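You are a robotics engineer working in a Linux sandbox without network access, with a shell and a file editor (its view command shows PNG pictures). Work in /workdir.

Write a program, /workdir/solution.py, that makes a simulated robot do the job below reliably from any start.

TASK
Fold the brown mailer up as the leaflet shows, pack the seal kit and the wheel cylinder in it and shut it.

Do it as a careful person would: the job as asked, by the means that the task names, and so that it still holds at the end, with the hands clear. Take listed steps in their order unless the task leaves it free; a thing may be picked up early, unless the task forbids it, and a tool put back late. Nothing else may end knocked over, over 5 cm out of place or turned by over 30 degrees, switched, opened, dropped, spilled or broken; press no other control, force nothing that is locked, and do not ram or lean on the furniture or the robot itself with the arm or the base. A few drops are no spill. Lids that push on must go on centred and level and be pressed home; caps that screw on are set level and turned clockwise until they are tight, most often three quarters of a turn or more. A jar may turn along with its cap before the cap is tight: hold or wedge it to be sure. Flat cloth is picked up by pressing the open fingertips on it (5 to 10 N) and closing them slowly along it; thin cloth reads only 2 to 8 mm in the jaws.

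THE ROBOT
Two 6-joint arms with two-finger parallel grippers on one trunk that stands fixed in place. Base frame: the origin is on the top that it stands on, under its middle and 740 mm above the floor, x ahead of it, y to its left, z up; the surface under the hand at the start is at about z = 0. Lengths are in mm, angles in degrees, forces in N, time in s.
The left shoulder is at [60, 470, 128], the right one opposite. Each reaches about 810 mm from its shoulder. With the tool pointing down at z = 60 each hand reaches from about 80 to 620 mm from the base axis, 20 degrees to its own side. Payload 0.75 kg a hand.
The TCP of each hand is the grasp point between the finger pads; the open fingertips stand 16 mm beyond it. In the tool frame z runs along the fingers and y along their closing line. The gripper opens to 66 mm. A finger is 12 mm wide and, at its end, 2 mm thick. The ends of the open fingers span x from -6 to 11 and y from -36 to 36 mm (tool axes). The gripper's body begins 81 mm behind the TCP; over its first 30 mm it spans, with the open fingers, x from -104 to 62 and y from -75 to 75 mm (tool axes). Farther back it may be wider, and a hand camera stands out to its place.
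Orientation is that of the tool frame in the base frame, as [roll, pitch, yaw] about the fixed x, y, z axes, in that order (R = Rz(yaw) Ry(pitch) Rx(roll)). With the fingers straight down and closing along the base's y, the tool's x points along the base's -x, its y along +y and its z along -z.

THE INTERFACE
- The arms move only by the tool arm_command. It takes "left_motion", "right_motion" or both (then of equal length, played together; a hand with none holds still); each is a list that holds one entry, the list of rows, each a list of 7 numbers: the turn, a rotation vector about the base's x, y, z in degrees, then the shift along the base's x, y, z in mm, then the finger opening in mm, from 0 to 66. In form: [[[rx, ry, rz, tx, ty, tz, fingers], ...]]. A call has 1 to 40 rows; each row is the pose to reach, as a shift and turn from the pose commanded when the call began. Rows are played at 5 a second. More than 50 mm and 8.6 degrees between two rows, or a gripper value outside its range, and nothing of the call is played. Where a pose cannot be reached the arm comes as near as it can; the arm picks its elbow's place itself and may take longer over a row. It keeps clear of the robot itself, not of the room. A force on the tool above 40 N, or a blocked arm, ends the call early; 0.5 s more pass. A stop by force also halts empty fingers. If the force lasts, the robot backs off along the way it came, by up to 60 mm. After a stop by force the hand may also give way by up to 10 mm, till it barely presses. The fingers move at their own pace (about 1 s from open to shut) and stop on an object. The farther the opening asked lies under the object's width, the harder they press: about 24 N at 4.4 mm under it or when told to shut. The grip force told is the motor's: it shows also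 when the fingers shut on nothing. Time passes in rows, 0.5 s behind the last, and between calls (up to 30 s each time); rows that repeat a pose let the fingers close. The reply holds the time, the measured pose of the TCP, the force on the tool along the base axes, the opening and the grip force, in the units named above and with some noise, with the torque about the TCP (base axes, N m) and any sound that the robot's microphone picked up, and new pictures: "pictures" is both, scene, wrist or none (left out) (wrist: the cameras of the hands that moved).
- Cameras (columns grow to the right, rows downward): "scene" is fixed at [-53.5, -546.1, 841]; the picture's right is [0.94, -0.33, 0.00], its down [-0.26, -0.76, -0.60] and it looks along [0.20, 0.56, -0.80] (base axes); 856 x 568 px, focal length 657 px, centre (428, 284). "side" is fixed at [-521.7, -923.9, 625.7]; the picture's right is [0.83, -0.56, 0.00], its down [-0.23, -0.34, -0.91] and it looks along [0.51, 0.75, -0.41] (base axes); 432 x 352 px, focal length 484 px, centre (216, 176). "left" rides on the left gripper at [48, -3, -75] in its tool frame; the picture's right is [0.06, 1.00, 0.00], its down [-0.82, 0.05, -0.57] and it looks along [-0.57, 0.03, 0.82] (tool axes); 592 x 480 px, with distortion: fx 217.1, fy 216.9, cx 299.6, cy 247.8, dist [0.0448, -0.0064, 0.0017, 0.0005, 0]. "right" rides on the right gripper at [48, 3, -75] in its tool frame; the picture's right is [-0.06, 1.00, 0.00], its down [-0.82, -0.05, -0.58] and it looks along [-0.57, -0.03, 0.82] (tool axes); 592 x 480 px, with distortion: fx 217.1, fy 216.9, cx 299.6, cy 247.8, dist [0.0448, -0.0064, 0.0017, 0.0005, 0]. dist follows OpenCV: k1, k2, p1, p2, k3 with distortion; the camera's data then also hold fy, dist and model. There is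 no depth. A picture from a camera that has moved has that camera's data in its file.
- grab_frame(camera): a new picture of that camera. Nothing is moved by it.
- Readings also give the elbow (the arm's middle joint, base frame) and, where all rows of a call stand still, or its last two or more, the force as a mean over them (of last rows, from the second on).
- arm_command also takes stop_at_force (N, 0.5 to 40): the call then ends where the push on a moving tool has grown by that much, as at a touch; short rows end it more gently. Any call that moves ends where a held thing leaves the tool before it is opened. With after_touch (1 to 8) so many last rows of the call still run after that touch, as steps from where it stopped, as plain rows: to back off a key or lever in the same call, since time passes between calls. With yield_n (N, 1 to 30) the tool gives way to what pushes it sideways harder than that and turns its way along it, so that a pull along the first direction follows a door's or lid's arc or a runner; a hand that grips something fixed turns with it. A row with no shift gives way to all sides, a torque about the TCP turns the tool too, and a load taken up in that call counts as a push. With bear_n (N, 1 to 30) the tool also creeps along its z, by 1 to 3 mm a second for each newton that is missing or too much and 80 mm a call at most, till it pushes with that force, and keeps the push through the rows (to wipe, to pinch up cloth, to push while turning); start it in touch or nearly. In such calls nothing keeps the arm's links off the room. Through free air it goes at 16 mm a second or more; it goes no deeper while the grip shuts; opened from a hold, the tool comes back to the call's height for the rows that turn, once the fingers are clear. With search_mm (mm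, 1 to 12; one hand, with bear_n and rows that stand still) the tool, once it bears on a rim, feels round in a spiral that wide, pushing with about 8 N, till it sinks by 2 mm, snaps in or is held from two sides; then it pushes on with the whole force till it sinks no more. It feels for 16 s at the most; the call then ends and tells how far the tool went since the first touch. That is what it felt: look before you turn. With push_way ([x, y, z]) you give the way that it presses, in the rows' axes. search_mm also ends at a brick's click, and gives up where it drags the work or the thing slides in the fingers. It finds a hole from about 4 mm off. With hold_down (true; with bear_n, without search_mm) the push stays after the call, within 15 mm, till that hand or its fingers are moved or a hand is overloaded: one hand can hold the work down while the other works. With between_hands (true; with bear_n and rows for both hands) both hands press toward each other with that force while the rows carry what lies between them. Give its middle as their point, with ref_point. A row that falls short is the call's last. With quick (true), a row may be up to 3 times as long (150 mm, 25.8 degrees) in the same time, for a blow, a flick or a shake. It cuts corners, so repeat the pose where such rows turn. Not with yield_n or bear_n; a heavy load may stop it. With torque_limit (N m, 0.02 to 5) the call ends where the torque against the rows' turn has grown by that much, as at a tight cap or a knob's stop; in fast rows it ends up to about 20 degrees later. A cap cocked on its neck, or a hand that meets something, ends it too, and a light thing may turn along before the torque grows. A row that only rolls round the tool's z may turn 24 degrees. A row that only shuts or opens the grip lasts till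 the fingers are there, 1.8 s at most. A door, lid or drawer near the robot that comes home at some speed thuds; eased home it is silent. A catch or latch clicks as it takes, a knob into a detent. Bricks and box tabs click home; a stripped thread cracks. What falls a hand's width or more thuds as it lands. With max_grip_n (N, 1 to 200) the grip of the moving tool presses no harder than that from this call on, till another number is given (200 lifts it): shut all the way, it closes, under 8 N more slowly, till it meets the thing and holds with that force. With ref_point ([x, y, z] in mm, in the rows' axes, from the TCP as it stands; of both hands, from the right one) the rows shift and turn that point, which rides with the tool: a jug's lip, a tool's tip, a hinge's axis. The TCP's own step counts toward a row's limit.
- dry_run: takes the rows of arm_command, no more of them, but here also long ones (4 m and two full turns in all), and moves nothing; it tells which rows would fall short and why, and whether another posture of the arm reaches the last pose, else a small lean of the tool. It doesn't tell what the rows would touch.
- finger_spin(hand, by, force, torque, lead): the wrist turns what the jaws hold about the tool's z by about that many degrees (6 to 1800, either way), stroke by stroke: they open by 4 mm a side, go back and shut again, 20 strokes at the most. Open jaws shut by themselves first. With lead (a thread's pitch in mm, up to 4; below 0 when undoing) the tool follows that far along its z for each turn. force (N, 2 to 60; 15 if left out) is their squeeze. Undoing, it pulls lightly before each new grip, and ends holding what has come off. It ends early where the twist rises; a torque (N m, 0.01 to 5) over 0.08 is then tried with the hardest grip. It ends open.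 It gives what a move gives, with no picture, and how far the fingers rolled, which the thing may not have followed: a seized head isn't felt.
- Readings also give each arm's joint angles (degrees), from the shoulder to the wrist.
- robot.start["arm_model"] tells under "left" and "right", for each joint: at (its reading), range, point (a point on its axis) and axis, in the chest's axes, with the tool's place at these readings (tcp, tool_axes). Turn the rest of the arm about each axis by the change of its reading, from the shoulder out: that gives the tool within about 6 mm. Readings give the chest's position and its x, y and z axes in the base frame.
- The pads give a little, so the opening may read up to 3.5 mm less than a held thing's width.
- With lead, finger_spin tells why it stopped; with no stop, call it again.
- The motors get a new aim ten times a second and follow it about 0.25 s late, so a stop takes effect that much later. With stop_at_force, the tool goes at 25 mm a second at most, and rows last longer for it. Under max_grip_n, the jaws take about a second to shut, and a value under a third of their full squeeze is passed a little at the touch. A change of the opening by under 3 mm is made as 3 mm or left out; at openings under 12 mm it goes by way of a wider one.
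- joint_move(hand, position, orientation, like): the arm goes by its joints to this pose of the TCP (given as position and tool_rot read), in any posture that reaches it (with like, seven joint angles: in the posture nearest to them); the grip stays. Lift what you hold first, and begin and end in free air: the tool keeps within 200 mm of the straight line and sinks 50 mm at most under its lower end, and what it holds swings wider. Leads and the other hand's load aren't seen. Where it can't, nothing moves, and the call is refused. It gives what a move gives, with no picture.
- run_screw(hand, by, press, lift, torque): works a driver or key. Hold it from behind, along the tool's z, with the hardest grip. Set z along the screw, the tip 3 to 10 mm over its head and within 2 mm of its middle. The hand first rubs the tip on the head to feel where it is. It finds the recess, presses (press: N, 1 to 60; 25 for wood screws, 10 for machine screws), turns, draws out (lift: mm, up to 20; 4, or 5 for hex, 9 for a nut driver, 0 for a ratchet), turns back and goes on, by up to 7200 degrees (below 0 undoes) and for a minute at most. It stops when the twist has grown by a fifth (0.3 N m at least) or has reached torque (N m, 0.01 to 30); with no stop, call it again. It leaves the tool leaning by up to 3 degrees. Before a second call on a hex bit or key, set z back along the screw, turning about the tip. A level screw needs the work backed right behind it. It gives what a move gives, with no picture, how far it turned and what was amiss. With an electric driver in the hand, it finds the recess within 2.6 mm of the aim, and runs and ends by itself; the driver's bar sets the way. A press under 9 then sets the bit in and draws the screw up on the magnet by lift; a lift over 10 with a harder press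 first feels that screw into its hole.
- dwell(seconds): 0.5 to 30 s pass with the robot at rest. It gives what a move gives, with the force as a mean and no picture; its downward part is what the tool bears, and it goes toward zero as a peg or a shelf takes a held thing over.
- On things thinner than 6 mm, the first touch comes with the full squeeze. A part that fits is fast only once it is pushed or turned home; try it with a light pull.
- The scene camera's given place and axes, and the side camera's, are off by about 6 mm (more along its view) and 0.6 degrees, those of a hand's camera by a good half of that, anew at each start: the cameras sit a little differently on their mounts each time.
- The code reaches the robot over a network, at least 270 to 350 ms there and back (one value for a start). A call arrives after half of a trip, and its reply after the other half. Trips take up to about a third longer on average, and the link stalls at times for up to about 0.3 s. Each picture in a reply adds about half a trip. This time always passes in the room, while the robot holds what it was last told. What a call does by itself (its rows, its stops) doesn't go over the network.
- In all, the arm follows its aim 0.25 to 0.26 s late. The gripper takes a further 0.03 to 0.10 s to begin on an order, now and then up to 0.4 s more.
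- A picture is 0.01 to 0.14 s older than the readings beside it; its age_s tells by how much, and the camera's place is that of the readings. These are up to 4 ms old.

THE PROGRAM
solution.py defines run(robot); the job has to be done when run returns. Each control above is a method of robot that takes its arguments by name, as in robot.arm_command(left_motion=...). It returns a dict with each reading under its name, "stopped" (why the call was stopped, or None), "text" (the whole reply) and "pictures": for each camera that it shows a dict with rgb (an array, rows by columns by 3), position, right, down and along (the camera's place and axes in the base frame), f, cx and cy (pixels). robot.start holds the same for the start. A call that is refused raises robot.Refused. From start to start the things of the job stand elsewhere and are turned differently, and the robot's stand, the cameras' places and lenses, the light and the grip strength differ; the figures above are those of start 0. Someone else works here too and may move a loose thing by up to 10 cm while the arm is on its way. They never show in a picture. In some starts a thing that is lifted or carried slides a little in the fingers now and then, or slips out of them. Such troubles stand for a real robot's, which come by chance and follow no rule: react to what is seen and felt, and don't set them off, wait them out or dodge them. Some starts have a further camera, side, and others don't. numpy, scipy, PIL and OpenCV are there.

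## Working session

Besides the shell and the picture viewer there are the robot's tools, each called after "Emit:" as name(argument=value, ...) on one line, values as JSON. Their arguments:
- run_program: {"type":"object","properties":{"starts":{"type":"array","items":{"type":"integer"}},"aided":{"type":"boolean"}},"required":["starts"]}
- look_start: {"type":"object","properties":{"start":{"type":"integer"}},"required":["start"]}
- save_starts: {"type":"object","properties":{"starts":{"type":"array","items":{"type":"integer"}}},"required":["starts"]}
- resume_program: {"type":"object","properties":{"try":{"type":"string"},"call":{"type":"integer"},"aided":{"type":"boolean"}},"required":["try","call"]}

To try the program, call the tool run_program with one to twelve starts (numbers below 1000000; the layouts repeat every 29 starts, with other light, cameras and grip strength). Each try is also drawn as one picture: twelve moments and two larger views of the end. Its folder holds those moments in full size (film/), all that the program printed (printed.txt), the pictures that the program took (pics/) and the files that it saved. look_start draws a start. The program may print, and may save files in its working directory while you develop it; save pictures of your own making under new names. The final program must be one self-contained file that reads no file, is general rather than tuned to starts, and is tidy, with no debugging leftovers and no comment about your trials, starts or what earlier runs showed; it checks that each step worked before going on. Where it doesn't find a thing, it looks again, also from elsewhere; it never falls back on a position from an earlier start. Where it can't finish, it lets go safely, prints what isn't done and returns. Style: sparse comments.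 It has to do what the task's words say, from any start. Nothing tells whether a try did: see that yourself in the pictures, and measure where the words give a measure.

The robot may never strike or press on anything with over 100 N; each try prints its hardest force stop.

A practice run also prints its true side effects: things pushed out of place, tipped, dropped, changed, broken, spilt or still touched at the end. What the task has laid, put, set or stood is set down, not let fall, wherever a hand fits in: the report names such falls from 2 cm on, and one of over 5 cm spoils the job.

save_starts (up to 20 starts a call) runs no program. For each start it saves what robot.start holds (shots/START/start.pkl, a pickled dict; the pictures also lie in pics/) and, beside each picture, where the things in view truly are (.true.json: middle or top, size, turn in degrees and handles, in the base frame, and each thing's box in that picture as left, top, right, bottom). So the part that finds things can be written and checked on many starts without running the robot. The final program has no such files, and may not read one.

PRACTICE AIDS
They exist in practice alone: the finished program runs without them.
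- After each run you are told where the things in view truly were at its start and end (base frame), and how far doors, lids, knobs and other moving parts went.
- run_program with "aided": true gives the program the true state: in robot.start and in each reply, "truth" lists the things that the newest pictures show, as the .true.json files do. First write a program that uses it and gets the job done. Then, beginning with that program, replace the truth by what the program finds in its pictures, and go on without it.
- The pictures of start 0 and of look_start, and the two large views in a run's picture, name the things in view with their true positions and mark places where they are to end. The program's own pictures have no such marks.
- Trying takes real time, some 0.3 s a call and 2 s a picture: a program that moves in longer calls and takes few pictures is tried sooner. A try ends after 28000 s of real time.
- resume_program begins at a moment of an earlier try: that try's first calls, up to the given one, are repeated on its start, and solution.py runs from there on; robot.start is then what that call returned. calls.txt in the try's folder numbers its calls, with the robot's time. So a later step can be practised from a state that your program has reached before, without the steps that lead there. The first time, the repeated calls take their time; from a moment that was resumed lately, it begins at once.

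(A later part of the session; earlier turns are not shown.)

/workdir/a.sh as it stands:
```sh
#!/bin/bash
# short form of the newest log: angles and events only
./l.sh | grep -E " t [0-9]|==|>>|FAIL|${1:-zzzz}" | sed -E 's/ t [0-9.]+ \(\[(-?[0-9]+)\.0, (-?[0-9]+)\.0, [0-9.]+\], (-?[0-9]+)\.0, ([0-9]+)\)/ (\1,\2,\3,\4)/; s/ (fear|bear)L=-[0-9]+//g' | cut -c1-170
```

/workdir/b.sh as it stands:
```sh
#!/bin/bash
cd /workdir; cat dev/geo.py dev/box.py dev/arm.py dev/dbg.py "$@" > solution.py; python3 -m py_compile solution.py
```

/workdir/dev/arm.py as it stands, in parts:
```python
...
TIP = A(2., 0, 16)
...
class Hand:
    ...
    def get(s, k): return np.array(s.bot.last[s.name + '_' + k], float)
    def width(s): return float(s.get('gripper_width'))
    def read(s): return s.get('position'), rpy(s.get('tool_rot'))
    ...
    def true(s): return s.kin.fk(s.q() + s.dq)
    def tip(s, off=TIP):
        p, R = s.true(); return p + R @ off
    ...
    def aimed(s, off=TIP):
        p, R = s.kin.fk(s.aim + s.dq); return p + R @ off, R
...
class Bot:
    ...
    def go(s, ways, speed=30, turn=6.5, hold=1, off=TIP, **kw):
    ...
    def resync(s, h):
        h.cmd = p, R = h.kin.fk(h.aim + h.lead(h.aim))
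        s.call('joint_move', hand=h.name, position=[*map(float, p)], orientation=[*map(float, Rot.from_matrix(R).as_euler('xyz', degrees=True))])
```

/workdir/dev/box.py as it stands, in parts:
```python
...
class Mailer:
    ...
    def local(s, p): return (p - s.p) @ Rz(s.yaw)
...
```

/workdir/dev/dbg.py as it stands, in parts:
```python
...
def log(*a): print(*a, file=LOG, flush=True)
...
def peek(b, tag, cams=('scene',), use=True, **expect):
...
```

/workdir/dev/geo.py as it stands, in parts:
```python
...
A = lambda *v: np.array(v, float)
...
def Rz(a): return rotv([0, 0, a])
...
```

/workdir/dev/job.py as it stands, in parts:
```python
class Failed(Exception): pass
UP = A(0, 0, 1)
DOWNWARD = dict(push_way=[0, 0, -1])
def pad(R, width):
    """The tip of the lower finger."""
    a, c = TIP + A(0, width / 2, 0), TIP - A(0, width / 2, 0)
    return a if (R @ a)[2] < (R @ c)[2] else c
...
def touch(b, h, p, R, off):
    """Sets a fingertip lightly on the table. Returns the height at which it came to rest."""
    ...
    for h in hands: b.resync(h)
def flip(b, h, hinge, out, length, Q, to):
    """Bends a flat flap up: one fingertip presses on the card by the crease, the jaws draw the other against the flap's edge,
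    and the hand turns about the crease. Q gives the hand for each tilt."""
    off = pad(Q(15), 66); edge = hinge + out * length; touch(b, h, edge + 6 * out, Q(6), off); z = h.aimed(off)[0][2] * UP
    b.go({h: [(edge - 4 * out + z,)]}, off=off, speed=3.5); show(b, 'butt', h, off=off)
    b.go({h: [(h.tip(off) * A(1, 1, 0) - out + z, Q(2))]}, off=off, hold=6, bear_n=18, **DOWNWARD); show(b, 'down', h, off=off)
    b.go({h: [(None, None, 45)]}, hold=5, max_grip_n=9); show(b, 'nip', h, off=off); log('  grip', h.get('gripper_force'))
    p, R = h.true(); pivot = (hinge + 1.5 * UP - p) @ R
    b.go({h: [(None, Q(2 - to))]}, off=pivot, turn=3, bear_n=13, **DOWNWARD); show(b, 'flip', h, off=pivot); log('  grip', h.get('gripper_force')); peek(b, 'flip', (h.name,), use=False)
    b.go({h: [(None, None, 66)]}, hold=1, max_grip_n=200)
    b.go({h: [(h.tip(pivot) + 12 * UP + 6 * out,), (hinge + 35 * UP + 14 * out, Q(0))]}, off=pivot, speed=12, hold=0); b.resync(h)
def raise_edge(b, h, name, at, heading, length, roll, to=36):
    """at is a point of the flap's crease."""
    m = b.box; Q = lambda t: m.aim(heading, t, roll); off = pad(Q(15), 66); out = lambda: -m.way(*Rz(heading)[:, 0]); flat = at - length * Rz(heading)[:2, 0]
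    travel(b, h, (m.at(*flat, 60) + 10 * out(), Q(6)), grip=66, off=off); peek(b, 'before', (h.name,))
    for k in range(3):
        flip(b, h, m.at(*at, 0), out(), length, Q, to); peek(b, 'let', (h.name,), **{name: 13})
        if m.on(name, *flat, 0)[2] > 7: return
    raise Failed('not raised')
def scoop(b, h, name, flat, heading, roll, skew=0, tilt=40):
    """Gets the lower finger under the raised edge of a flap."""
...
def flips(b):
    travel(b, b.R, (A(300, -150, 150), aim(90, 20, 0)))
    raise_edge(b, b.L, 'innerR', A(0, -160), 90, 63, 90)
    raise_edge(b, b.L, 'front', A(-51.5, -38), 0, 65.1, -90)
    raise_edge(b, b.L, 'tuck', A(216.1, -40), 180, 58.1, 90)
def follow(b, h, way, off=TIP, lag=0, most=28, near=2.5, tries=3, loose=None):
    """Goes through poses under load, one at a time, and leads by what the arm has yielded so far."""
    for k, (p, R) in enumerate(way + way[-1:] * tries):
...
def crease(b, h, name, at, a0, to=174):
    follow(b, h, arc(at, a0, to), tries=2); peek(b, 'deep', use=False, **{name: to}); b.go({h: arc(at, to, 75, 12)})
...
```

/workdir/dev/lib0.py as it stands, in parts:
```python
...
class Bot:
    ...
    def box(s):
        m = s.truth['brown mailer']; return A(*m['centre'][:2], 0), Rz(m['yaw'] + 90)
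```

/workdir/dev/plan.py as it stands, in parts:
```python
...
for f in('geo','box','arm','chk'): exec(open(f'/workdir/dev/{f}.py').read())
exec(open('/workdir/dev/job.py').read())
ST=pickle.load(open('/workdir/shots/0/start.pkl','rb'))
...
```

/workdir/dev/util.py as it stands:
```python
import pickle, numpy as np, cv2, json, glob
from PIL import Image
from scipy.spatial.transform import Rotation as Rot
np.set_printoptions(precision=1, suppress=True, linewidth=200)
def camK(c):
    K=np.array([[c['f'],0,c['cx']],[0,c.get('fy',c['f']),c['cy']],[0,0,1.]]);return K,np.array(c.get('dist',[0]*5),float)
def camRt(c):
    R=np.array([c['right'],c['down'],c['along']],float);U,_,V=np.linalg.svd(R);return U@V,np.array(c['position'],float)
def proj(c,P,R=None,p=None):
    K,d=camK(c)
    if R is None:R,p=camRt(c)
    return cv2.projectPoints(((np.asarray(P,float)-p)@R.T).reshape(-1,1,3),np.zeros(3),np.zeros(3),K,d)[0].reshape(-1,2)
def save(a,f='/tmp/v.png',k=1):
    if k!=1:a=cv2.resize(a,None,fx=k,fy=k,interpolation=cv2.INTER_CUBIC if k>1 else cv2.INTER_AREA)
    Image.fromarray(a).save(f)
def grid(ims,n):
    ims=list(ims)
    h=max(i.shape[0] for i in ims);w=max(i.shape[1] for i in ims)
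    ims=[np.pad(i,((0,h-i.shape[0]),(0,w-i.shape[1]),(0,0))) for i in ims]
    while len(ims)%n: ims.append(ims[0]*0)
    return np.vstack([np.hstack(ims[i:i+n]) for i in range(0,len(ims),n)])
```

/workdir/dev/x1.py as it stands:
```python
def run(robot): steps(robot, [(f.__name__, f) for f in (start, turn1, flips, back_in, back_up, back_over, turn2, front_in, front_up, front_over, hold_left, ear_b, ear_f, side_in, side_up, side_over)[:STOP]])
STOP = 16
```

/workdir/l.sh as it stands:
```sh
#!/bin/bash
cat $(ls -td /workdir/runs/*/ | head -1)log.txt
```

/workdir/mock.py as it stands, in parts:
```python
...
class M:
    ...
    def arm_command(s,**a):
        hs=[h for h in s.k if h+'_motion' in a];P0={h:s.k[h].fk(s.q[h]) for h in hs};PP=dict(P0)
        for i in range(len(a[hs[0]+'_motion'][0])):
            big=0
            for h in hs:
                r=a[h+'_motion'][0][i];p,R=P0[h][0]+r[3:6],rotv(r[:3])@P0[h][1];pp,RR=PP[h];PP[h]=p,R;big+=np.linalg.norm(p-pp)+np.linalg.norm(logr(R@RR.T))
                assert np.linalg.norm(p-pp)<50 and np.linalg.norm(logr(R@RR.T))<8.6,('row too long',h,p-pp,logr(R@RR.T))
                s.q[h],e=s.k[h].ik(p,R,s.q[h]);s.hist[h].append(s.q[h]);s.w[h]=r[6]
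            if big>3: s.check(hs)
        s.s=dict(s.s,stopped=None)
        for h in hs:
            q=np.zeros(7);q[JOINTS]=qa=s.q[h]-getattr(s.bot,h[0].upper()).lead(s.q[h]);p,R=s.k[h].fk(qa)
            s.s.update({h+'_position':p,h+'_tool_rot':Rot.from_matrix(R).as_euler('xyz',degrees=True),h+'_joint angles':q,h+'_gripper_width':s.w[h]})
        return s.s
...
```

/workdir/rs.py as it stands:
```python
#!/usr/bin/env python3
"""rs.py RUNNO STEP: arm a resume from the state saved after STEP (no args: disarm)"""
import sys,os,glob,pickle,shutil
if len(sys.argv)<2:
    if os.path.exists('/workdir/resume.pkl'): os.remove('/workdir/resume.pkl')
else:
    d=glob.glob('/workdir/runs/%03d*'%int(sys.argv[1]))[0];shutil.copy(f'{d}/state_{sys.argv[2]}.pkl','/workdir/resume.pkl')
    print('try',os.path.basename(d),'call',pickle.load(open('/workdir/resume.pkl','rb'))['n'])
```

Emit:
resume_program(try="047_start0", call=15, aided=true)

```text
start 0: the program ran to its end; ended at 109 s after 47 calls; force stops 0; side effects: none; picture: runs/049_start0/film.png
truly, at the start (base frame, mm): brown mailer middle [159.0, 145.0, 2.0], turned -79.0 degrees; seal kit middle [77.0, -302.0, 20.0], turned 164.0 degrees; brown mailer inside top [163.0, 146.0, 3.0], turned -79.0 degrees; wheel cylinder middle [104.0, -210.0, 25.0], turned 164.0 degrees; brown mailer right lid wing middle [341.0, 77.0, 2.0], turned to 0.0 degrees (shut 90.0, open 0.0); brown mailer right back ear middle [260.0, 55.0, 2.0], turned to 0.0 degrees (shut 90.0, open 0.0); brown mailer lid middle [322.0, 176.0, 2.0], turned to -0.0 degrees (shut 90.0, open 0.0); brown mailer tuck flap middle [399.0, 191.0, 2.0], turned to -0.0 degrees (shut 90.0, open 0.0); brown mailer back wall middle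 [241.0, 161.0, 2.0], turned to -0.0 degrees (shut 90.0, open 0.0); blue shorts middle [345.0, -374.0, 33.0], its own corners (two of the hem, then the upper outer ends) [[337.0, -426.0, 1.0], [454.0, -421.0, 1.0], [468.0, -313.0, 3.0], [319.0, -286.0, 3.0]], the middle of its top edge [424.0, -358.0, 1.0], 18% lying open; box leaflet middle [577.0, 127.0, 133.0], turned -96.0 degrees; brown mailer right outer wall middle [182.0, 26.0, 2.0], turned to -0.0 degrees (shut 90.0, open 0.0); brown mailer right wall top middle [188.0, -9.0, 2.0], turned to -0.0 degrees (shut 90.0, open 0.0); brown mailer right inner wall middle [195.0, -43.0, 2.0], turned to -0.0 degrees (shut 90.0, open 0.0); brown mailer left lid wing middle [303.0, 275.0, 2.0], turned to 0.0 degrees (shut 90.0, open 0.0); brown mailer left back ear middle [220.0, 266.0, 2.0], turned to 0.0 degrees (shut 90.0, open 0.0)
truly, at the end (base frame, mm): brown mailer middle [139.0, 175.0, 2.0], turned -39.0 degrees; seal kit middle [77.0, -302.0, 20.0], turned 164.0 degrees; brown mailer inside top [141.0, 178.0, 3.0], turned -39.0 degrees; wheel cylinder middle [104.0, -210.0, 25.0], turned 164.0 degrees; brown mailer right inner wall middle [288.0, 54.0, 2.0], turned to 1.1 degrees (shut 90.0, open 0.0); brown mailer right wall top middle [261.0, 76.0, 2.0], turned to -0.8 degrees (shut 90.0, open 0.0); brown mailer right outer wall middle [233.0, 99.0, 2.0], turned to 0.1 degrees (shut 90.0, open 0.0); brown mailer right back ear middle [275.0, 172.0, 2.0], turned to 0.1 degrees (shut 90.0, open 0.0); brown mailer right front ear middle [171.0, 43.0, 2.0], turned to 0.0 degrees (shut 90.0, open 0.0); brown mailer right lid wing middle [322.0, 241.0, 2.0], turned to 0.3 degrees (shut 90.0, open 0.0); brown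 mailer back wall middle [192.0, 240.0, 2.0], turned to -0.0 degrees (shut 90.0, open 0.0); brown mailer front wall middle [87.0, 110.0, 2.0], turned to 0.3 degrees (shut 90.0, open 0.0); brown mailer lid middle [243.0, 304.0, 2.0], turned to 0.0 degrees (shut 90.0, open 0.0); blue shorts middle [345.0, -374.0, 33.0], its own corners (two of the hem, then the upper outer ends) [[337.0, -426.0, 1.0], [454.0, -421.0, 1.0], [468.0, -313.0, 3.0], [319.0, -286.0, 3.0]], the middle of its top edge [424.0, -358.0, 1.0], 18% lying open; goods board middle [90.0, -259.0, 6.0], turned 164.0 degrees; box leaflet middle [577.0, 127.0, 133.0], turned -96.0 degrees
truly, parts that move: brown mailer right lid wing turns from 90 (shut) to 0 (open) degrees: 0 at the start, 0 to 0.3 on the way, 0.3 at the end; brown mailer right back ear turns from 90 (shut) to 0 (open) degrees: 0 at the start, 0 to 0.1 on the way, 0.1 at the end; brown mailer lid turns from 90 (shut) to 0 (open) degrees: -0 at the start, -0 to 0.1 on the way, 0 at the end; brown mailer tuck flap turns from 90 (shut) to 0 (open) degrees: -0 at the start, -0 to -0 on the way, 0 at the end; brown mailer back wall turns from 90 (shut) to 0 (open) degrees: -0 at the start, -0 to -0 on the way, -0 at the end; brown mailer right outer wall turns from 90 (shut) to 0 (open) degrees: -0 at the start, -0.1 to 0.1 on the way, 0.1 at the end; brown mailer right wall top turns from 90 (shut) to 0 (open) degrees: -0 at the start, -1.1 to 0.6 on the way, -0.8 at the end; brown mailer right inner wall turns from 90 (shut) to 0 (open) degrees: -0 at the start, -0 to 1.2 on the way, 1.1 at the end
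```

```bash
cd /workdir; ./l.sh | cut -c1-200 | head -70; ./v.py w=500 n=3 before_left flip_left
```

```text
== flips
18 before t 31.4 ([122.0, 209.0, 2.0], 52.0, 0) 
  touch l z 0.8 give 0.58 pen 4.3 F [-0.5 -0.1 13.8]
24 butt l tip [  -0.5 -221.6    0.9] err [-0.5 -2.6  4.2] F [ -4. -16.  -1.] w 65.9
25 down l tip [  -2.5 -224.9    4.2] err [-2.  -4.3  7.5] F [ 2.  1. 22.] w 65.9
26 nip l tip [  -5.4 -224.2    3.8] err [-4.9 -3.6  7.1] F [ 0.  1. 22.] w 46.4
  grip 3.7
27 flip l tip [  -2.2 -164.5   -1.8] err [-6.6 -8.2  1. ] F [-2.  0. 16.] w 43.7
  grip 0.1
28 flip t 51.1 ([127.0, 201.0, 2.0], 52.0, 0) 
32 let t 57.0 ([130.0, 195.0, 2.0], 52.0, 0) 
  touch l z 0.6 give 0.62 pen 4.1 F [ 2.7 -2.  14.2]
37 butt l tip [  -1.6 -220.6    1. ] err [-1.6 -1.6  4.3] F [ -4. -17.  -1.] w 65.9
38 down l tip [  -3.6 -223.1    3.9] err [-2.1 -3.5  7.1] F [ 2. -0. 22.] w 65.9
39 nip l tip [  -6.5 -221.9    4.3] err [-4.9 -2.3  7.5] F [ 4. 11. 16.] w 46.7
  grip 3.3
40 flip l tip [  -2.6 -164.3   -0.5] err [-6.8 -6.8  2.8] F [-3. -1. 15.] w 44.0
  grip 0.0
41 flip t 75.1 ([133.0, 188.0, 2.0], 51.0, 0) 
45 let t 81.4 ([131.0, 189.0, 2.0], 51.0, 0) 
  touch l z 0.7 give 0.64 pen 4.2 F [-1.7  0.9 10.2]
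51 butt l tip [  -0.7 -222.     0.8] err [-0.7 -3.   4.1] F [ -5. -17.  -1.] w 65.9
52 down l tip [  -2.6 -225.7    4.2] err [-1.9 -4.7  7.4] F [ 1. -1. 24.] w 65.9
53 nip l tip [  -5.2 -225.3    4.2] err [-4.5 -4.2  7.5] F [ 1.  7. 18.] w 46.4
  grip 3.1
54 flip l tip [  -2.3 -163.4   -2.6] err [-6.8 -7.7  0.3] F [-3. -3. 14.] w 43.5
  grip 0.1
55 flip t 100.7 ([136.0, 180.0, 2.0], 51.0, 0) 
59 let t 106.6 ([139.0, 175.0, 2.0], 51.0, 0) 
FAILED not raised
62 failed t 106.6 ([139.0, 175.0, 2.0], 51.0, 0) 
```

View /tmp/v.png

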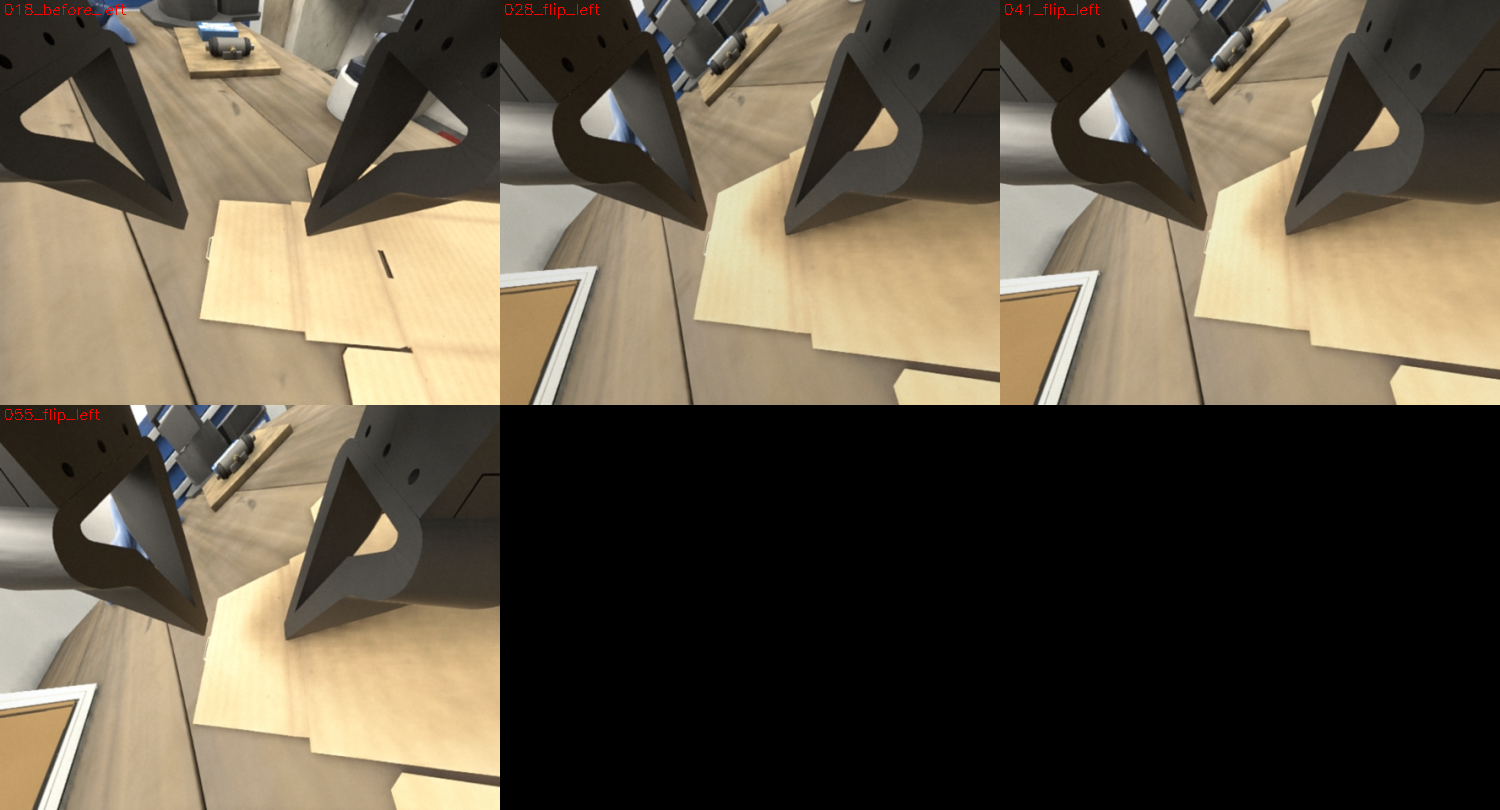

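```bash
cd /workdir; python3 - <<'E'
s=open('dev/job.py').read()
i=s.index("def flip(b");j=s.index("def raise_edge(b")
s=s[:i]+'''def flip(b, h, hinge, out, length, Q, to):
    """Bends a flat flap up: one fingertip presses on the card by the crease, the jaws draw the other against the flap's edge,
    and the hand turns about the crease. Q gives the hand for each tilt."""
    off = pad(Q(15), 66); other = lambda: h.tip(TIP - (off - TIP) * h.width() / 66); mine = lambda: h.tip(TIP + (off - TIP) * h.width() / 66); tilt = 2.6
    tell = lambda t: log('   ', t, 'out', b.box.local(mine()), 'in', b.box.local(other()), 'tilt %.1f' % tilt, 'F', (h.get('force') @ Rz(b.box.yaw)).round(), 'w', h.width(), h.get('gripper_force'))
    z = touch(b, h, hinge + out * (length + 4), Q(7), off); tell('touch')
    b.go({h: [(None, Q(tilt))]}, off=off, hold=6, bear_n=16, **DOWNWARD); tell('down')
    for _ in range(4):
        miss = mine()[2] - other()[2] + 2.7
        if abs(miss) < .35: break
        tilt += miss * .87; b.go({h: [(None, Q(tilt))]}, hold=3, bear_n=16, **DOWNWARD); tell('level')
    b.go({h: [(None, None, 45)]}, hold=5, max_grip_n=9); tell('nip')
    p, R = h.true(); pivot = (hinge + 1.5 * UP - p) @ R
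    b.go({h: [(None, Q(tilt - to))]}, off=pivot, turn=3, bear_n=13, **DOWNWARD); tell('flip'); peek(b, 'flip', (h.name,), use=False)
    b.go({h: [(None, None, 66)]}, hold=1, max_grip_n=200)
    b.go({h: [(h.tip(pivot) + 12 * UP + 6 * out,), (hinge + 35 * UP + 14 * out, Q(0))]}, off=pivot, speed=12, hold=0); b.resync(h)
'''+s[j:]
s=s.replace("    raise Failed('not raised')\ndef scoop","    b.bad = 1\ndef scoop").replace("for k in range(3):\n        flip","for k in range(2):\n        flip")
s=s.replace("    raise_edge(b, b.L, 'innerR', A(0, -160), 90, 63, 90)\n","    b.bad = 0; raise_edge(b, b.L, 'innerR', A(-28, -160), 90, 63, 90)\n").replace("180, 58.1, 90)\n","180, 58.1, 90)\n    if b.bad: raise Failed('not raised')\n")
open('dev/job.py','w').write(s)
E
./b.sh dev/job.py dev/x1.py; ./rs.py; OWN=1 ./mock.py 0 | tail -3; ./rs.py 47 turn1
```

```text
mock ok
left [ -15.  -38.   62.  -57.   29. -160.] [ 92.  30. 157.  66. 118.  74.] maxstep [ 6.  7.  9. 16.  8. 16.]
right [  42.   -2.   51.  -76.   17. -149.] [ 74.  55. 115.  73.  87.  46.] maxstep [ 3.  8. 11. 12.  5. 10.]
try 047_start0 call 15
```

Emit:
resume_program(try="047_start0", call=15, aided=true)

```text
start 0: the program ran to its end; ended at 160 s after 66 calls; force stops 0; side effects: none; picture: runs/050_start0/film.png
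truly, at the start (base frame, mm): brown mailer middle [159.0, 145.0, 2.0], turned -79.0 degrees; seal kit middle [77.0, -302.0, 20.0], turned 164.0 degrees; brown mailer inside top [163.0, 146.0, 3.0], turned -79.0 degrees; wheel cylinder middle [104.0, -210.0, 25.0], turned 164.0 degrees; brown mailer right lid wing middle [341.0, 77.0, 2.0], turned to 0.0 degrees (shut 90.0, open 0.0); brown mailer right back ear middle [260.0, 55.0, 2.0], turned to 0.0 degrees (shut 90.0, open 0.0); brown mailer lid middle [322.0, 176.0, 2.0], turned to -0.0 degrees (shut 90.0, open 0.0); brown mailer tuck flap middle [399.0, 191.0, 2.0], turned to -0.0 degrees (shut 90.0, open 0.0); brown mailer back wall middle [241.0, 161.0, 2.0], turned to -0.0 degrees (shut 90.0, open 0.0); blue shorts middle [345.0, -374.0, 33.0], its own corners (two of the hem, then the upper outer ends) [[337.0, -426.0, 1.0], [454.0, -421.0, 1.0], [468.0, -313.0, 3.0], [319.0, -286.0, 3.0]], the middle of its top edge [424.0, -358.0, 1.0], 18% lying open; box leaflet middle [577.0, 127.0, 133.0], turned -96.0 degrees; brown mailer right outer wall middle [182.0, 26.0, 2.0], turned to -0.0 degrees (shut 90.0, open 0.0); brown mailer right wall top middle [188.0, -9.0, 2.0], turned to -0.0 degrees (shut 90.0, open 0.0); brown mailer right inner wall middle [195.0, -43.0, 2.0], turned to -0.0 degrees (shut 90.0, open 0.0); brown mailer left lid wing middle [303.0, 275.0, 2.0], turned to 0.0 degrees (shut 90.0, open 0.0); brown mailer left back ear middle [220.0, 266.0, 2.0], turned to 0.0 degrees (shut 90.0, open 0.0)
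truly, at the end (base frame, mm): brown mailer middle [135.0, 173.0, 2.0], turned -39.0 degrees; seal kit middle [77.0, -302.0, 20.0], turned 164.0 degrees; brown mailer inside top [138.0, 176.0, 3.0], turned -39.0 degrees; wheel cylinder middle [104.0, -210.0, 25.0], turned 164.0 degrees; brown mailer tuck flap middle [288.0, 364.0, 8.0], turned to 13.5 degrees (shut 90.0, open 0.0); brown mailer lid middle [239.0, 303.0, 2.0], turned to -0.1 degrees (shut 90.0, open 0.0); brown mailer right lid wing middle [318.0, 240.0, 2.0], turned to 0.3 degrees (shut 90.0, open 0.0); brown mailer left lid wing middle [160.0, 366.0, 2.0], turned to 0.2 degrees (shut 90.0, open 0.0); brown mailer back wall middle [188.0, 239.0, 2.0], turned to -0.0 degrees (shut 90.0, open 0.0); brown mailer right back ear middle [271.0, 171.0, 2.0], turned to 0.1 degrees (shut 90.0, open 0.0); brown mailer left back ear middle [103.0, 305.0, 2.0], turned to 0.2 degrees (shut 90.0, open 0.0); blue shorts middle [345.0, -374.0, 33.0], its own corners (two of the hem, then the upper outer ends) [[337.0, -426.0, 1.0], [454.0, -421.0, 1.0], [468.0, -313.0, 3.0], [319.0, -286.0, 3.0]], the middle of its top edge [424.0, -358.0, 1.0], 18% lying open; brown mailer right inner wall middle [285.0, 54.0, 9.0], turned to 13.8 degrees (shut 90.0, open 0.0); brown mailer right outer wall middle [230.0, 98.0, 2.0], turned to 0.1 degrees (shut 90.0, open 0.0); goods board middle [90.0, -259.0, 6.0], turned 164.0 degrees; brown mailer right wall top middle [258.0, 75.0, 2.0], turned to -0.9 degrees (shut 90.0, open 0.0)
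truly, parts that move: brown mailer right lid wing turns from 90 (shut) to 0 (open) degrees: 0 at the start, 0 to 0.3 on the way, 0.3 at the end; brown mailer right back ear turns from 90 (shut) to 0 (open) degrees: 0 at the start, 0 to 0.1 on the way, 0.1 at the end; brown mailer lid turns from 90 (shut) to 0 (open) degrees: -0 at the start, -0.1 to 0.1 on the way, -0.1 at the end; brown mailer tuck flap turns from 90 (shut) to 0 (open) degrees: -0 at the start, -0 to 35.7 on the way, 13.5 at the end; brown mailer back wall turns from 90 (shut) to 0 (open) degrees: -0 at the start, -0.1 to -0 on the way, -0 at the end; brown mailer right outer wall turns from 90 (shut) to 0 (open) degrees: -0 at the start, -0.1 to 0.2 on the way, 0.1 at the end; brown mailer right wall top turns from 90 (shut) to 0 (open) degrees: -0 at the start, -1.3 to 0.6 on the way, -0.9 at the end; brown mailer right inner wall turns from 90 (shut) to 0 (open) degrees: -0 at the start, -0 to 36.2 on the way, 13.8 at the end
```

```bash
cd /workdir; ./l.sh | cut -c1-200 | head -70
```

```text
== flips
18 before t 31.4 ([122.0, 209.0, 2.0], 52.0, 0) 
  touch l z 1.0 give 0.60 pen 4.5 F [-1.9  4.8 12.2]
    touch out [ -28.  -225.5    1.2] in [ -28.2 -160.7    9.1] tilt 2.6 F [ 3.  4. 12.] w 65.3 0.1
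    down out [ -29.7 -229.     2.5] in [ -29.6 -163.1    3.7] tilt 2.6 F [-0. -3. 21.] w 65.9 0.0
    level out [ -30.6 -229.8    1. ] in [ -30.2 -163.9    3.7] tilt 4.0 F [ 9. 20. 20.] w 65.9 0.1
    nip out [ -30.6 -228.5    1. ] in [ -30.7 -168.4    3.6] tilt 4.0 F [ 1.  1. 24.] w 60.2 7.5
    flip out [ -32.7 -218.    40.1] in [ -32.7 -168.5    5.9] tilt 4.0 F [ 4. -1. 14.] w 60.2 7.3
28 flip t 54.9 ([127.0, 203.0, 2.0], 52.0, 0) innerR=36
32 let t 60.2 ([132.0, 196.0, 2.0], 52.0, 0) innerR=14
34 before t 64.8 ([132.0, 196.0, 2.0], 52.0, 0) innerR=14
  touch l z 1.3 give 0.44 pen 4.8 F [-1.8 -0.4 17.8]
    touch out [-121.6  -36.7    1.6] in [-57.3 -37.2   8.9] tilt 2.6 F [-1.  1. 18.] w 64.8 0.2
    down out [-123.6  -38.6    3.6] in [-57.8 -38.4   4.9] tilt 2.6 F [ 0.  1. 21.] w 65.9 0.0
    level out [-123.7  -38.6    1.7] in [-57.9 -38.5   4.8] tilt 3.9 F [13. 13. 21.] w 65.9 0.3
    level out [-123.9  -38.8    2.1] in [-58.1 -38.6   4.8] tilt 3.5 F [-1.  0. 22.] w 65.9 0.1
    nip out [-120.   -40.5    2.8] in [-60.4 -40.4   4.6] tilt 3.5 F [ 0.  0. 22.] w 59.7 7.7
    flip out [-103.1  -39.8   28.8] in [-67.4 -40.6   4.5] tilt 3.5 F [-0.  2. 15.] w 43.2 0.0
44 flip t 87.9 ([132.0, 185.0, 2.0], 52.0, 0) innerR=14
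48 let t 94.2 ([133.0, 183.0, 2.0], 52.0, 0) innerR=14
  touch l z 1.4 give 0.47 pen 4.9 F [-1.3 -3.2 18.6]
    touch out [-121.1  -38.2    1.7] in [-56.8 -38.2   9.5] tilt 2.6 F [-3. -1. 19.] w 64.8 0.0
    down out [-123.   -40.     3.3] in [-57.1 -39.6   4.7] tilt 2.6 F [-1.  1. 22.] w 65.9 0.1
    level out [-123.5  -40.7    1.8] in [-57.7 -40.3   4.9] tilt 3.7 F [11. 12. 22.] w 65.9 0.1
    level out [-123.7  -40.5    2.8] in [-57.8 -40.2   4.8] tilt 3.3 F [-2.  1. 22.] w 65.9 0.1
    level out [-123.6  -40.9    1.3] in [-57.8 -40.4   4.6] tilt 3.9 F [12. 14. 21.] w 65.9 0.0
    level out [-123.8  -41.1    2.6] in [-57.9 -40.6   4.8] tilt 3.4 F [-3. -1. 22.] w 65.9 0.1
    nip out [-120.   -41.9    3.2] in [-59.2 -41.6   5. ] tilt 3.4 F [ 4.  2. 17.] w 60.8 7.7
    flip out [-102.2  -41.2   29.7] in [-65.9 -41.9   4.9] tilt 3.4 F [-2.  0. 15.] w 44.0 0.0
60 flip t 120.0 ([133.0, 173.0, 2.0], 51.0, 0) innerR=14
64 let t 126.0 ([134.0, 172.0, 2.0], 52.0, 0) innerR=14
66 before t 130.5 ([134.0, 172.0, 2.0], 52.0, 0) innerR=14
  touch l z 0.1 give 0.31 pen 3.6 F [-2.8  2.8 17.8]
    touch out [278.2 -39.2   0.4] in [213.  -39.5   8.3] tilt 2.6 F [ 0.  4. 18.] w 65.6 0.1
    down out [278.4 -39.6   0.4] in [213.4 -40.9   3.2] tilt 2.6 F [-1.  6. 18.] w 65.1 0.1
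    nip out [275.8 -41.9   0.6] in [217.5 -42.1   2.8] tilt 2.6 F [ 1.  3. 12.] w 58.3 7.3
    flip out [264.8 -45.1  36.6] in [218.  -45.9   5.2] tilt 2.6 F [ 6. 14. 20.] w 56.4 7.0
74 flip t 150.6 ([135.0, 173.0, 2.0], 51.0, 0) tuck=36 innerR=14
78 let t 158.0 ([135.0, 173.0, 2.0], 51.0, 0) tuck=14 innerR=14
FAILED not raised
81 failed t 158.0 ([135.0, 173.0, 2.0], 51.0, 0) tuck=14 innerR=14
```

```bash
cd /workdir
python3 - <<'E'
s=open('dev/job.py').read()
s=s.replace("tilt = 2.6\n","tilt = 3.6\n").replace("(length + 4), Q(7)","(length + 3), Q(7)")
s=s.replace("""        miss = mine()[2] - other()[2] + 2.7
        if abs(miss) < .35: break
        tilt += miss * .87;""","""        miss = mine()[2] - other()[2] + 3.2
        if -.6 < miss < .35: break
        tilt += miss * .7;""").replace("max_grip_n=9","max_grip_n=11")
open('dev/job.py','w').write(s)
E
./b.sh dev/job.py dev/x1.py; ./rs.py 47 turn1
```

```text
try 047_start0 call 15
```

Emit:
resume_program(try="047_start0", call=15, aided=true)

```text
start 0: the program ran to its end; ended at 177 s after 74 calls; force stops 1, the hardest at 50 N; side effects: none; picture: runs/051_start0/film.png
truly, at the start (base frame, mm): brown mailer middle [159.0, 145.0, 2.0], turned -79.0 degrees; seal kit middle [77.0, -302.0, 20.0], turned 164.0 degrees; brown mailer inside top [163.0, 146.0, 3.0], turned -79.0 degrees; wheel cylinder middle [104.0, -210.0, 25.0], turned 164.0 degrees; brown mailer right lid wing middle [341.0, 77.0, 2.0], turned to 0.0 degrees (shut 90.0, open 0.0); brown mailer right back ear middle [260.0, 55.0, 2.0], turned to 0.0 degrees (shut 90.0, open 0.0); brown mailer lid middle [322.0, 176.0, 2.0], turned to -0.0 degrees (shut 90.0, open 0.0); brown mailer tuck flap middle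 [399.0, 191.0, 2.0], turned to -0.0 degrees (shut 90.0, open 0.0); brown mailer back wall middle [241.0, 161.0, 2.0], turned to -0.0 degrees (shut 90.0, open 0.0); blue shorts middle [345.0, -374.0, 33.0], its own corners (two of the hem, then the upper outer ends) [[337.0, -426.0, 1.0], [454.0, -421.0, 1.0], [468.0, -313.0, 3.0], [319.0, -286.0, 3.0]], the middle of its top edge [424.0, -358.0, 1.0], 18% lying open; box leaflet middle [577.0, 127.0, 133.0], turned -96.0 degrees; brown mailer right outer wall middle [182.0, 26.0, 2.0], turned to -0.0 degrees (shut 90.0, open 0.0); brown mailer right wall top middle [188.0, -9.0, 2.0], turned to -0.0 degrees (shut 90.0, open 0.0); brown mailer right inner wall middle [195.0, -43.0, 2.0], turned to -0.0 degrees (shut 90.0, open 0.0); brown mailer left lid wing middle [303.0, 275.0, 2.0], turned to 0.0 degrees (shut 90.0, open 0.0); brown mailer left back ear middle [220.0, 266.0, 2.0], turned to 0.0 degrees (shut 90.0, open 0.0)
truly, at the end (base frame, mm): brown mailer middle [119.0, 164.0, 2.0], turned -39.0 degrees; seal kit middle [77.0, -302.0, 20.0], turned 164.0 degrees; brown mailer inside top [121.0, 167.0, 3.0], turned -39.0 degrees; wheel cylinder middle [104.0, -210.0, 25.0], turned 164.0 degrees; brown mailer tuck flap middle [274.0, 353.0, 2.0], turned to 0.2 degrees (shut 90.0, open 0.0); brown mailer lid middle [224.0, 292.0, 2.0], turned to -0.3 degrees (shut 90.0, open 0.0); brown mailer right lid wing middle [302.0, 228.0, 2.0], turned to 0.3 degrees (shut 90.0, open 0.0); brown mailer left lid wing middle [146.0, 356.0, 2.0], turned to 0.2 degrees (shut 90.0, open 0.0); brown mailer back wall middle [172.0, 229.0, 2.0], turned to 0.0 degrees (shut 90.0, open 0.0); brown mailer right back ear middle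 [254.0, 159.0, 2.0], turned to 0.1 degrees (shut 90.0, open 0.0); brown mailer left back ear middle [88.0, 296.0, 2.0], turned to 0.3 degrees (shut 90.0, open 0.0); brown mailer right outer wall middle [212.0, 87.0, 2.0], turned to 0.1 degrees (shut 90.0, open 0.0); brown mailer right inner wall middle [267.0, 43.0, 9.0], turned to 13.3 degrees (shut 90.0, open 0.0); blue shorts middle [345.0, -374.0, 33.0], its own corners (two of the hem, then the upper outer ends) [[337.0, -426.0, 1.0], [454.0, -421.0, 1.0], [468.0, -313.0, 3.0], [319.0, -286.0, 3.0]], the middle of its top edge [424.0, -358.0, 1.0], 18% lying open; brown mailer right wall top middle [240.0, 64.0, 2.0], turned to -0.9 degrees (shut 90.0, open 0.0); goods board middle [90.0, -259.0, 6.0], turned 164.0 degrees
truly, parts that move: brown mailer right lid wing turns from 90 (shut) to 0 (open) degrees: 0 at the start, 0 to 0.3 on the way, 0.3 at the end; brown mailer right back ear turns from 90 (shut) to 0 (open) degrees: 0 at the start, 0 to 0.1 on the way, 0.1 at the end; brown mailer lid turns from 90 (shut) to 0 (open) degrees: -0 at the start, -0.3 to 0.1 on the way, -0.3 at the end; brown mailer tuck flap turns from 90 (shut) to 0 (open) degrees: -0 at the start, -0 to 0.3 on the way, 0.2 at the end; brown mailer back wall turns from 90 (shut) to 0 (open) degrees: -0 at the start, -0.1 to -0 on the way, 0 at the end; brown mailer right outer wall turns from 90 (shut) to 0 (open) degrees: -0 at the start, -0.1 to 0.2 on the way, 0.1 at the end; brown mailer right wall top turns from 90 (shut) to 0 (open) degrees: -0 at the start, -1.3 to 0.6 on the way, -0.9 at the end; brown mailer right inner wall turns from 90 (shut) to 0 (open) degrees: -0 at the start, -0 to 36.2 on the way, 13.3 at the end
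```

```bash
cd /workdir; ./a.sh "nip |down |level|hold" | head -90
```

```text
== flips
18 before (122,209,52,0) 
    down out [ -29.1 -228.6    1.6] in [ -28.9 -162.7    3.5] tilt 3.6 F [ 1. -1. 22.] w 65.9 0.3
    level out [ -29.4 -228.9    0.9] in [ -29.5 -165.2    3.9] tilt 4.5 F [10. 23. 21.] w 63.7 0.1
    nip out [ -29.7 -228.9    0.9] in [ -30.  -170.7    3.6] tilt 4.5 F [ 5. 10. 21.] w 58.3 11.2
28 flip (127,203,52,0) innerR=36
32 let (133,194,52,0) innerR=13
34 before (133,194,52,0) innerR=13
    down out [-123.1  -40.1    2.1] in [-57.2 -39.8   4.7] tilt 3.6 F [-0.  1. 21.] w 65.9 0.1
    level out [-123.   -40.2    1.5] in [-57.2 -39.9   4.7] tilt 4.0 F [ 8. 11. 20.] w 65.9 0.0
    nip out [-119.8  -40.6    1.6] in [-61.  -40.6   4.8] tilt 4.0 F [ 4.  6. 25.] w 58.9 11.8
44 flip (131,185,52,0) innerR=13
48 let (129,181,52,0) innerR=13
    down out [-122.5  -39.6    2.2] in [-56.6 -39.4   4.8] tilt 3.6 F [-2.  1. 23.] w 65.9 0.8
    level out [-122.4  -39.9    1.6] in [-56.6 -39.5   4.8] tilt 4.0 F [10. 10. 20.] w 65.9 1.0
    nip out [-119.3  -40.7    1.5] in [-59.7 -40.7   4.7] tilt 4.0 F [ 3.  5. 26.] w 59.7 10.6
58 flip (128,171,52,0) innerR=13
62 let (127,168,52,0) innerR=13
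64 before (127,168,52,0) innerR=13
    down out [277.7 -41.1   0.6] in [212.7 -42.2   4.3] tilt 3.6 F [-1.  6. 15.] w 65.1 0.0
    nip out [268.3 -43.2   0.7] in [221.7 -43.    3.2] tilt 3.6 F [1. 0. 7.] w 46.7 0.7
72 flip (123,164,52,0) innerR=13
76 let (123,164,52,0) innerR=13
    down out [276.4 -39.7   0.6] in [211.7 -40.9   4.5] tilt 3.6 F [-1.  8. 18.] w 64.8 0.0
    level out [276.4 -39.9   0.5] in [211.7 -41.    3.9] tilt 3.1 F [ 0.  5. 24.] w 64.8 0.0
    nip out [270.4 -43.1   1.1] in [221.6 -43.1   3.2] tilt 3.1 F [2. 7. 9.] w 48.9 9.5
85 flip (119,164,51,0) innerR=13
86 >> stopped in row 1 (left hand): the force on the tool passed its limit at 50 N (the readings are from after the stop); the commanded pose is now the measured one
FAILED stop
89 failed (119,164,51,0) innerR=13
```

```bash
cd /workdir; python3 - <<'E'
s=open('dev/job.py').read()
i=s.index("    z = touch(b, h, hinge + out * (length + 3)");j=s.index("def raise_edge(b")
s=s[:i]+'''    touch(b, h, hinge + out * (length + 2.5), Q(7), off); tell('touch'); table = mine()[2]
    b.go({h: [(h.aimed(off)[0] - 2 * out, Q(tilt))]}, off=off, hold=6, bear_n=18, **DOWNWARD); tell('down'); card = other()[2]
    for _ in range(5):
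        miss = mine()[2] - table - max(0, other()[2] - card)
        if -.3 < miss < .4: break
        tilt += (miss - .1) * .7; b.go({h: [(None, Q(tilt))]}, off=2 * TIP - off, hold=2, bear_n=18, **DOWNWARD); tell('level')
    b.go({h: [(h.aimed()[0] - 3 * out, None, 45)]}, hold=4, max_grip_n=11); tell('nip')
    p, R = h.true(); pivot = (hinge + 1.5 * UP - p) @ R
    if h.width() > 52:
        b.go({h: [(h.aimed(pivot)[0] - 14 * out, Q(tilt - to))]}, off=pivot, turn=4, bear_n=13, hold=0, **DOWNWARD); tell('flip'); peek(b, 'flip', (h.name,), use=False)
    p = h.tip(pivot); b.go({h: [(p + 8 * UP, None, min(66, h.width() + 4)), (p + 18 * UP + 5 * out, None, 66), (p + 35 * UP + 14 * out, Q(0))]}, off=pivot, speed=12, hold=0, max_grip_n=200); b.resync(h)
'''+s[j:]
s=s.replace("tilt = 3.6\n","tilt = 1.8\n").replace("for k in range(2):\n        flip","for k in range(3):\n        flip")
open('dev/job.py','w').write(s)
E
sed -i 's/s.hist\[h\].append(s.q\[h\]);s.w\[h\]=r\[6\]/s.hist[h].append(s.q[h]);s.w[h]=59 if r[6]==45 else r[6]/' mock.py
./b.sh dev/job.py dev/x1.py; ./rs.py;  OWN=1 ./mock.py 0 | tail -3; ./rs.py 47 turn1
```

```text
mock ok
left [ -15.  -38.   62.  -57.   29. -160.] [ 92.  30. 157.  66. 118.  74.] maxstep [ 6.  7.  9. 18.  8. 18.]
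right [  42.   -2.   51.  -76.   17. -149.] [ 74.  55. 115.  73.  87.  46.] maxstep [ 3.  8. 11. 12.  5. 10.]
try 047_start0 call 15
```

Emit:
resume_program(try="047_start0", call=15, aided=true)

```text
start 0: the program ran to its end; ended at 156 s after 76 calls; force stops 0; side effects: parcel left dust is still touched; parcel right side is still touched; picture: runs/052_start0/film.png
truly, at the start (base frame, mm): brown mailer middle [159.0, 145.0, 2.0], turned -79.0 degrees; seal kit middle [77.0, -302.0, 20.0], turned 164.0 degrees; brown mailer inside top [163.0, 146.0, 3.0], turned -79.0 degrees; wheel cylinder middle [104.0, -210.0, 25.0], turned 164.0 degrees; brown mailer right lid wing middle [341.0, 77.0, 2.0], turned to 0.0 degrees (shut 90.0, open 0.0); brown mailer right back ear middle [260.0, 55.0, 2.0], turned to 0.0 degrees (shut 90.0, open 0.0); brown mailer lid middle [322.0, 176.0, 2.0], turned to -0.0 degrees (shut 90.0, open 0.0); brown mailer tuck flap middle [399.0, 191.0, 2.0], turned to -0.0 degrees (shut 90.0, open 0.0); brown mailer back wall middle [241.0, 161.0, 2.0], turned to -0.0 degrees (shut 90.0, open 0.0); blue shorts middle [345.0, -374.0, 33.0], its own corners (two of the hem, then the upper outer ends) [[337.0, -426.0, 1.0], [454.0, -421.0, 1.0], [468.0, -313.0, 3.0], [319.0, -286.0, 3.0]], the middle of its top edge [424.0, -358.0, 1.0], 18% lying open; box leaflet middle [577.0, 127.0, 133.0], turned -96.0 degrees; brown mailer right outer wall middle [182.0, 26.0, 2.0], turned to -0.0 degrees (shut 90.0, open 0.0); brown mailer right wall top middle [188.0, -9.0, 2.0], turned to -0.0 degrees (shut 90.0, open 0.0); brown mailer right inner wall middle [195.0, -43.0, 2.0], turned to -0.0 degrees (shut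 90.0, open 0.0); brown mailer left lid wing middle [303.0, 275.0, 2.0], turned to 0.0 degrees (shut 90.0, open 0.0); brown mailer left back ear middle [220.0, 266.0, 2.0], turned to 0.0 degrees (shut 90.0, open 0.0)
truly, at the end (base frame, mm): brown mailer middle [126.0, 203.0, 2.0], turned -37.0 degrees; seal kit middle [77.0, -302.0, 20.0], turned 164.0 degrees; brown mailer inside top [128.0, 206.0, 3.0], turned -37.0 degrees; wheel cylinder middle [104.0, -210.0, 25.0], turned 164.0 degrees; brown mailer right wall top middle [252.0, 109.0, 2.0], turned to 1.3 degrees (shut 90.0, open 0.0); brown mailer right outer wall middle [223.0, 131.0, 1.0], turned to -0.1 degrees (shut 90.0, open 0.0); brown mailer right inner wall middle [279.0, 89.0, 10.0], turned to 14.5 degrees (shut 90.0, open 0.0); brown mailer tuck flap middle [262.0, 387.0, 74.0], turned to 11.4 degrees (shut 90.0, open 0.0); brown mailer right front ear middle [164.0, 73.0, 10.0], turned to 1.0 degrees (shut 90.0, open 0.0); brown mailer right back ear middle [261.0, 204.0, 9.0], turned to 1.1 degrees (shut 90.0, open 0.0); brown mailer lid middle [221.0, 332.0, 37.0], turned to 10.5 degrees (shut 90.0, open 0.0); brown mailer right lid wing middle [302.0, 271.0, 37.0], turned to 0.3 degrees (shut 90.0, open 0.0); brown mailer front wall middle [77.0, 137.0, 10.0], turned to 15.0 degrees (shut 90.0, open 0.0); brown mailer back wall middle [176.0, 270.0, 9.0], turned to 13.6 degrees (shut 90.0, open 0.0); brown mailer left lid wing middle [148.0, 393.0, 24.0], turned to -38.0 degrees (shut 90.0, open 0.0); brown mailer left back ear middle [88.0, 333.0, 9.0], turned to 0.2 degrees (shut 90.0, open 0.0)
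truly, parts that move: brown mailer right lid wing turns from 90 (shut) to 0 (open) degrees: 0 at the start, 0 to 0.3 on the way, 0.3 at the end; brown mailer right back ear turns from 90 (shut) to 0 (open) degrees: 0 at the start, 0 to 1.1 on the way, 1.1 at the end; brown mailer lid turns from 90 (shut) to 0 (open) degrees: -0 at the start, -0.2 to 29.2 on the way, 10.5 at the end; brown mailer tuck flap turns from 90 (shut) to 0 (open) degrees: -0 at the start, -0 to 29.6 on the way, 11.4 at the end; brown mailer back wall turns from 90 (shut) to 0 (open) degrees: -0 at the start, -0.3 to 39.7 on the way, 13.6 at the end; brown mailer right outer wall turns from 90 (shut) to 0 (open) degrees: -0 at the start, -0.1 to 0.8 on the way, -0.1 at the end; brown mailer right wall top turns from 90 (shut) to 0 (open) degrees: -0 at the start, -1.4 to 1.3 on the way, 1.3 at the end; brown mailer right inner wall turns from 90 (shut) to 0 (open) degrees: -0 at the start, -0 to 37.1 on the way, 14.5 at the end
```

```bash
cd /workdir; ./a.sh "nip |down |level|hold|touch out|flip out" | head -90
```

```text
== flips
18 before (122,209,52,0) 
    touch out [ -27.9 -224.2    1.3] in [ -27.9 -159.3    8.8] tilt 1.8 F [4. 7. 9.] w 65.3 0.1
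    down out [ -29.3 -226.1    3.9] in [ -28.8 -160.2    3.5] tilt 1.8 F [ 2. -1. 23.] w 65.9 0.6
    level out [ -29.5 -226.5    1.3] in [ -29.1 -160.6    3.6] tilt 3.6 F [ 9. 17. 24.] w 65.9 0.3
    nip out [ -29.9 -224.1    2.3] in [ -29.6 -161.7    3.7] tilt 3.6 F [ 2. -1. 11.] w 62.4 9.2
    flip out [ -32.  -204.2   41.1] in [ -33.  -155.4    5.8] tilt 3.6 F [ -4. -15.  16.] w 60.2 10.4
28 flip (115,210,53,0) innerR=37
31 let (115,209,52,0) innerR=15
33 before (115,209,52,0) innerR=15
    touch out [-118.9  -39.5    1.8] in [-54.3 -39.6   9.8] tilt 1.8 F [ 2.  2. 16.] w 65.1 0.0
    down out [-120.1  -40.2    3.8] in [-54.2 -39.7   4.5] tilt 1.8 F [-2.  2. 20.] w 65.9 0.1
    level out [-119.9  -40.2    2.1] in [-54.  -39.7   4.7] tilt 3.1 F [12. 13. 25.] w 65.9 0.1
    nip out [-116.9  -40.4    2.4] in [-54.6 -40.    4.7] tilt 3.1 F [-8. -1. 16.] w 62.4 9.1
    flip out [-84.5 -40.6  28.6] in [-49.1 -41.3   4.4] tilt 3.1 F [-6. -1. 10.] w 42.9 0.0
43 flip (122,212,52,0) front=4 innerR=15
46 let (124,214,53,0) front=4 innerR=15
    touch out [-119.1  -37.8    1.6] in [-55.1 -38.3   9.5] tilt 1.8 F [ 2.  5. 20.] w 64.5 0.1
    down out [-120.9  -39.6    4.4] in [-55.  -38.8   4.5] tilt 1.8 F [ 1.  4. 23.] w 65.9 0.2
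    level out [-121.1  -39.9    1.5] in [-55.2 -39.1   4.4] tilt 3.7 F [10. 12. 24.] w 65.9 0.4
    nip out [-118.1  -40.6    2.4] in [-55.7 -39.9   4.7] tilt 3.7 F [-9. -2. 14.] w 62.4 9.1
    flip out [-94.  -44.   40.2] in [-43.4 -44.5   5.2] tilt 3.7 F [-9. -1. 17.] w 61.6 10.0
55 flip (137,219,53,0) front=38 innerR=14
58 let (138,219,53,0) front=15 innerR=14
60 before (138,219,53,0) innerR=14
    touch out [276.2 -39.9   0.4] in [211.6 -39.8   8.3] tilt 1.8 F [ 0.  0. 19.] w 65.1 0.1
    down out [276.8 -41.9   1.1] in [210.9 -41.6   2.6] tilt 1.8 F [ 3.  2. 17.] w 65.9 0.0
    level out [276.8 -42.    0.6] in [210.9 -41.5   2.6] tilt 2.2 F [-4. 14. 24.] w 65.9 0.1
    nip out [274.8 -41.9   1. ] in [210.8 -41.5   2.8] tilt 2.2 F [ 7. -3. 18.] w 64.0 9.1
    flip out [241.7 -45.   31.7] in [204.  -45.5   5.6] tilt 2.2 F [ 2.  2. 16.] w 45.9 0.0
69 flip (131,206,54,0) tuck=13 innerR=14
72 let (126,202,53,0) tuck=13 innerR=14
== back_in
  hold r [ 6.9  2.4 -1.5] F [-3.1 -6.4 18.2] [-0.19, 0.18, 0.31]
78 held (126,203,54,0) front=15 tuck=13 innerR=14
== back_up
86 up (126,203,54,0) front=15 back=40 lid=29 tuck=29 wingL=-69 innerR=14
88 free (126,203,53,0) front=15 back=14 lid=10 tuck=11 wingL=-38 innerR=14
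FAILED back
91 failed (126,203,53,0) front=15 back=14 lid=10 tuck=11 wingL=-38 innerR=14
```

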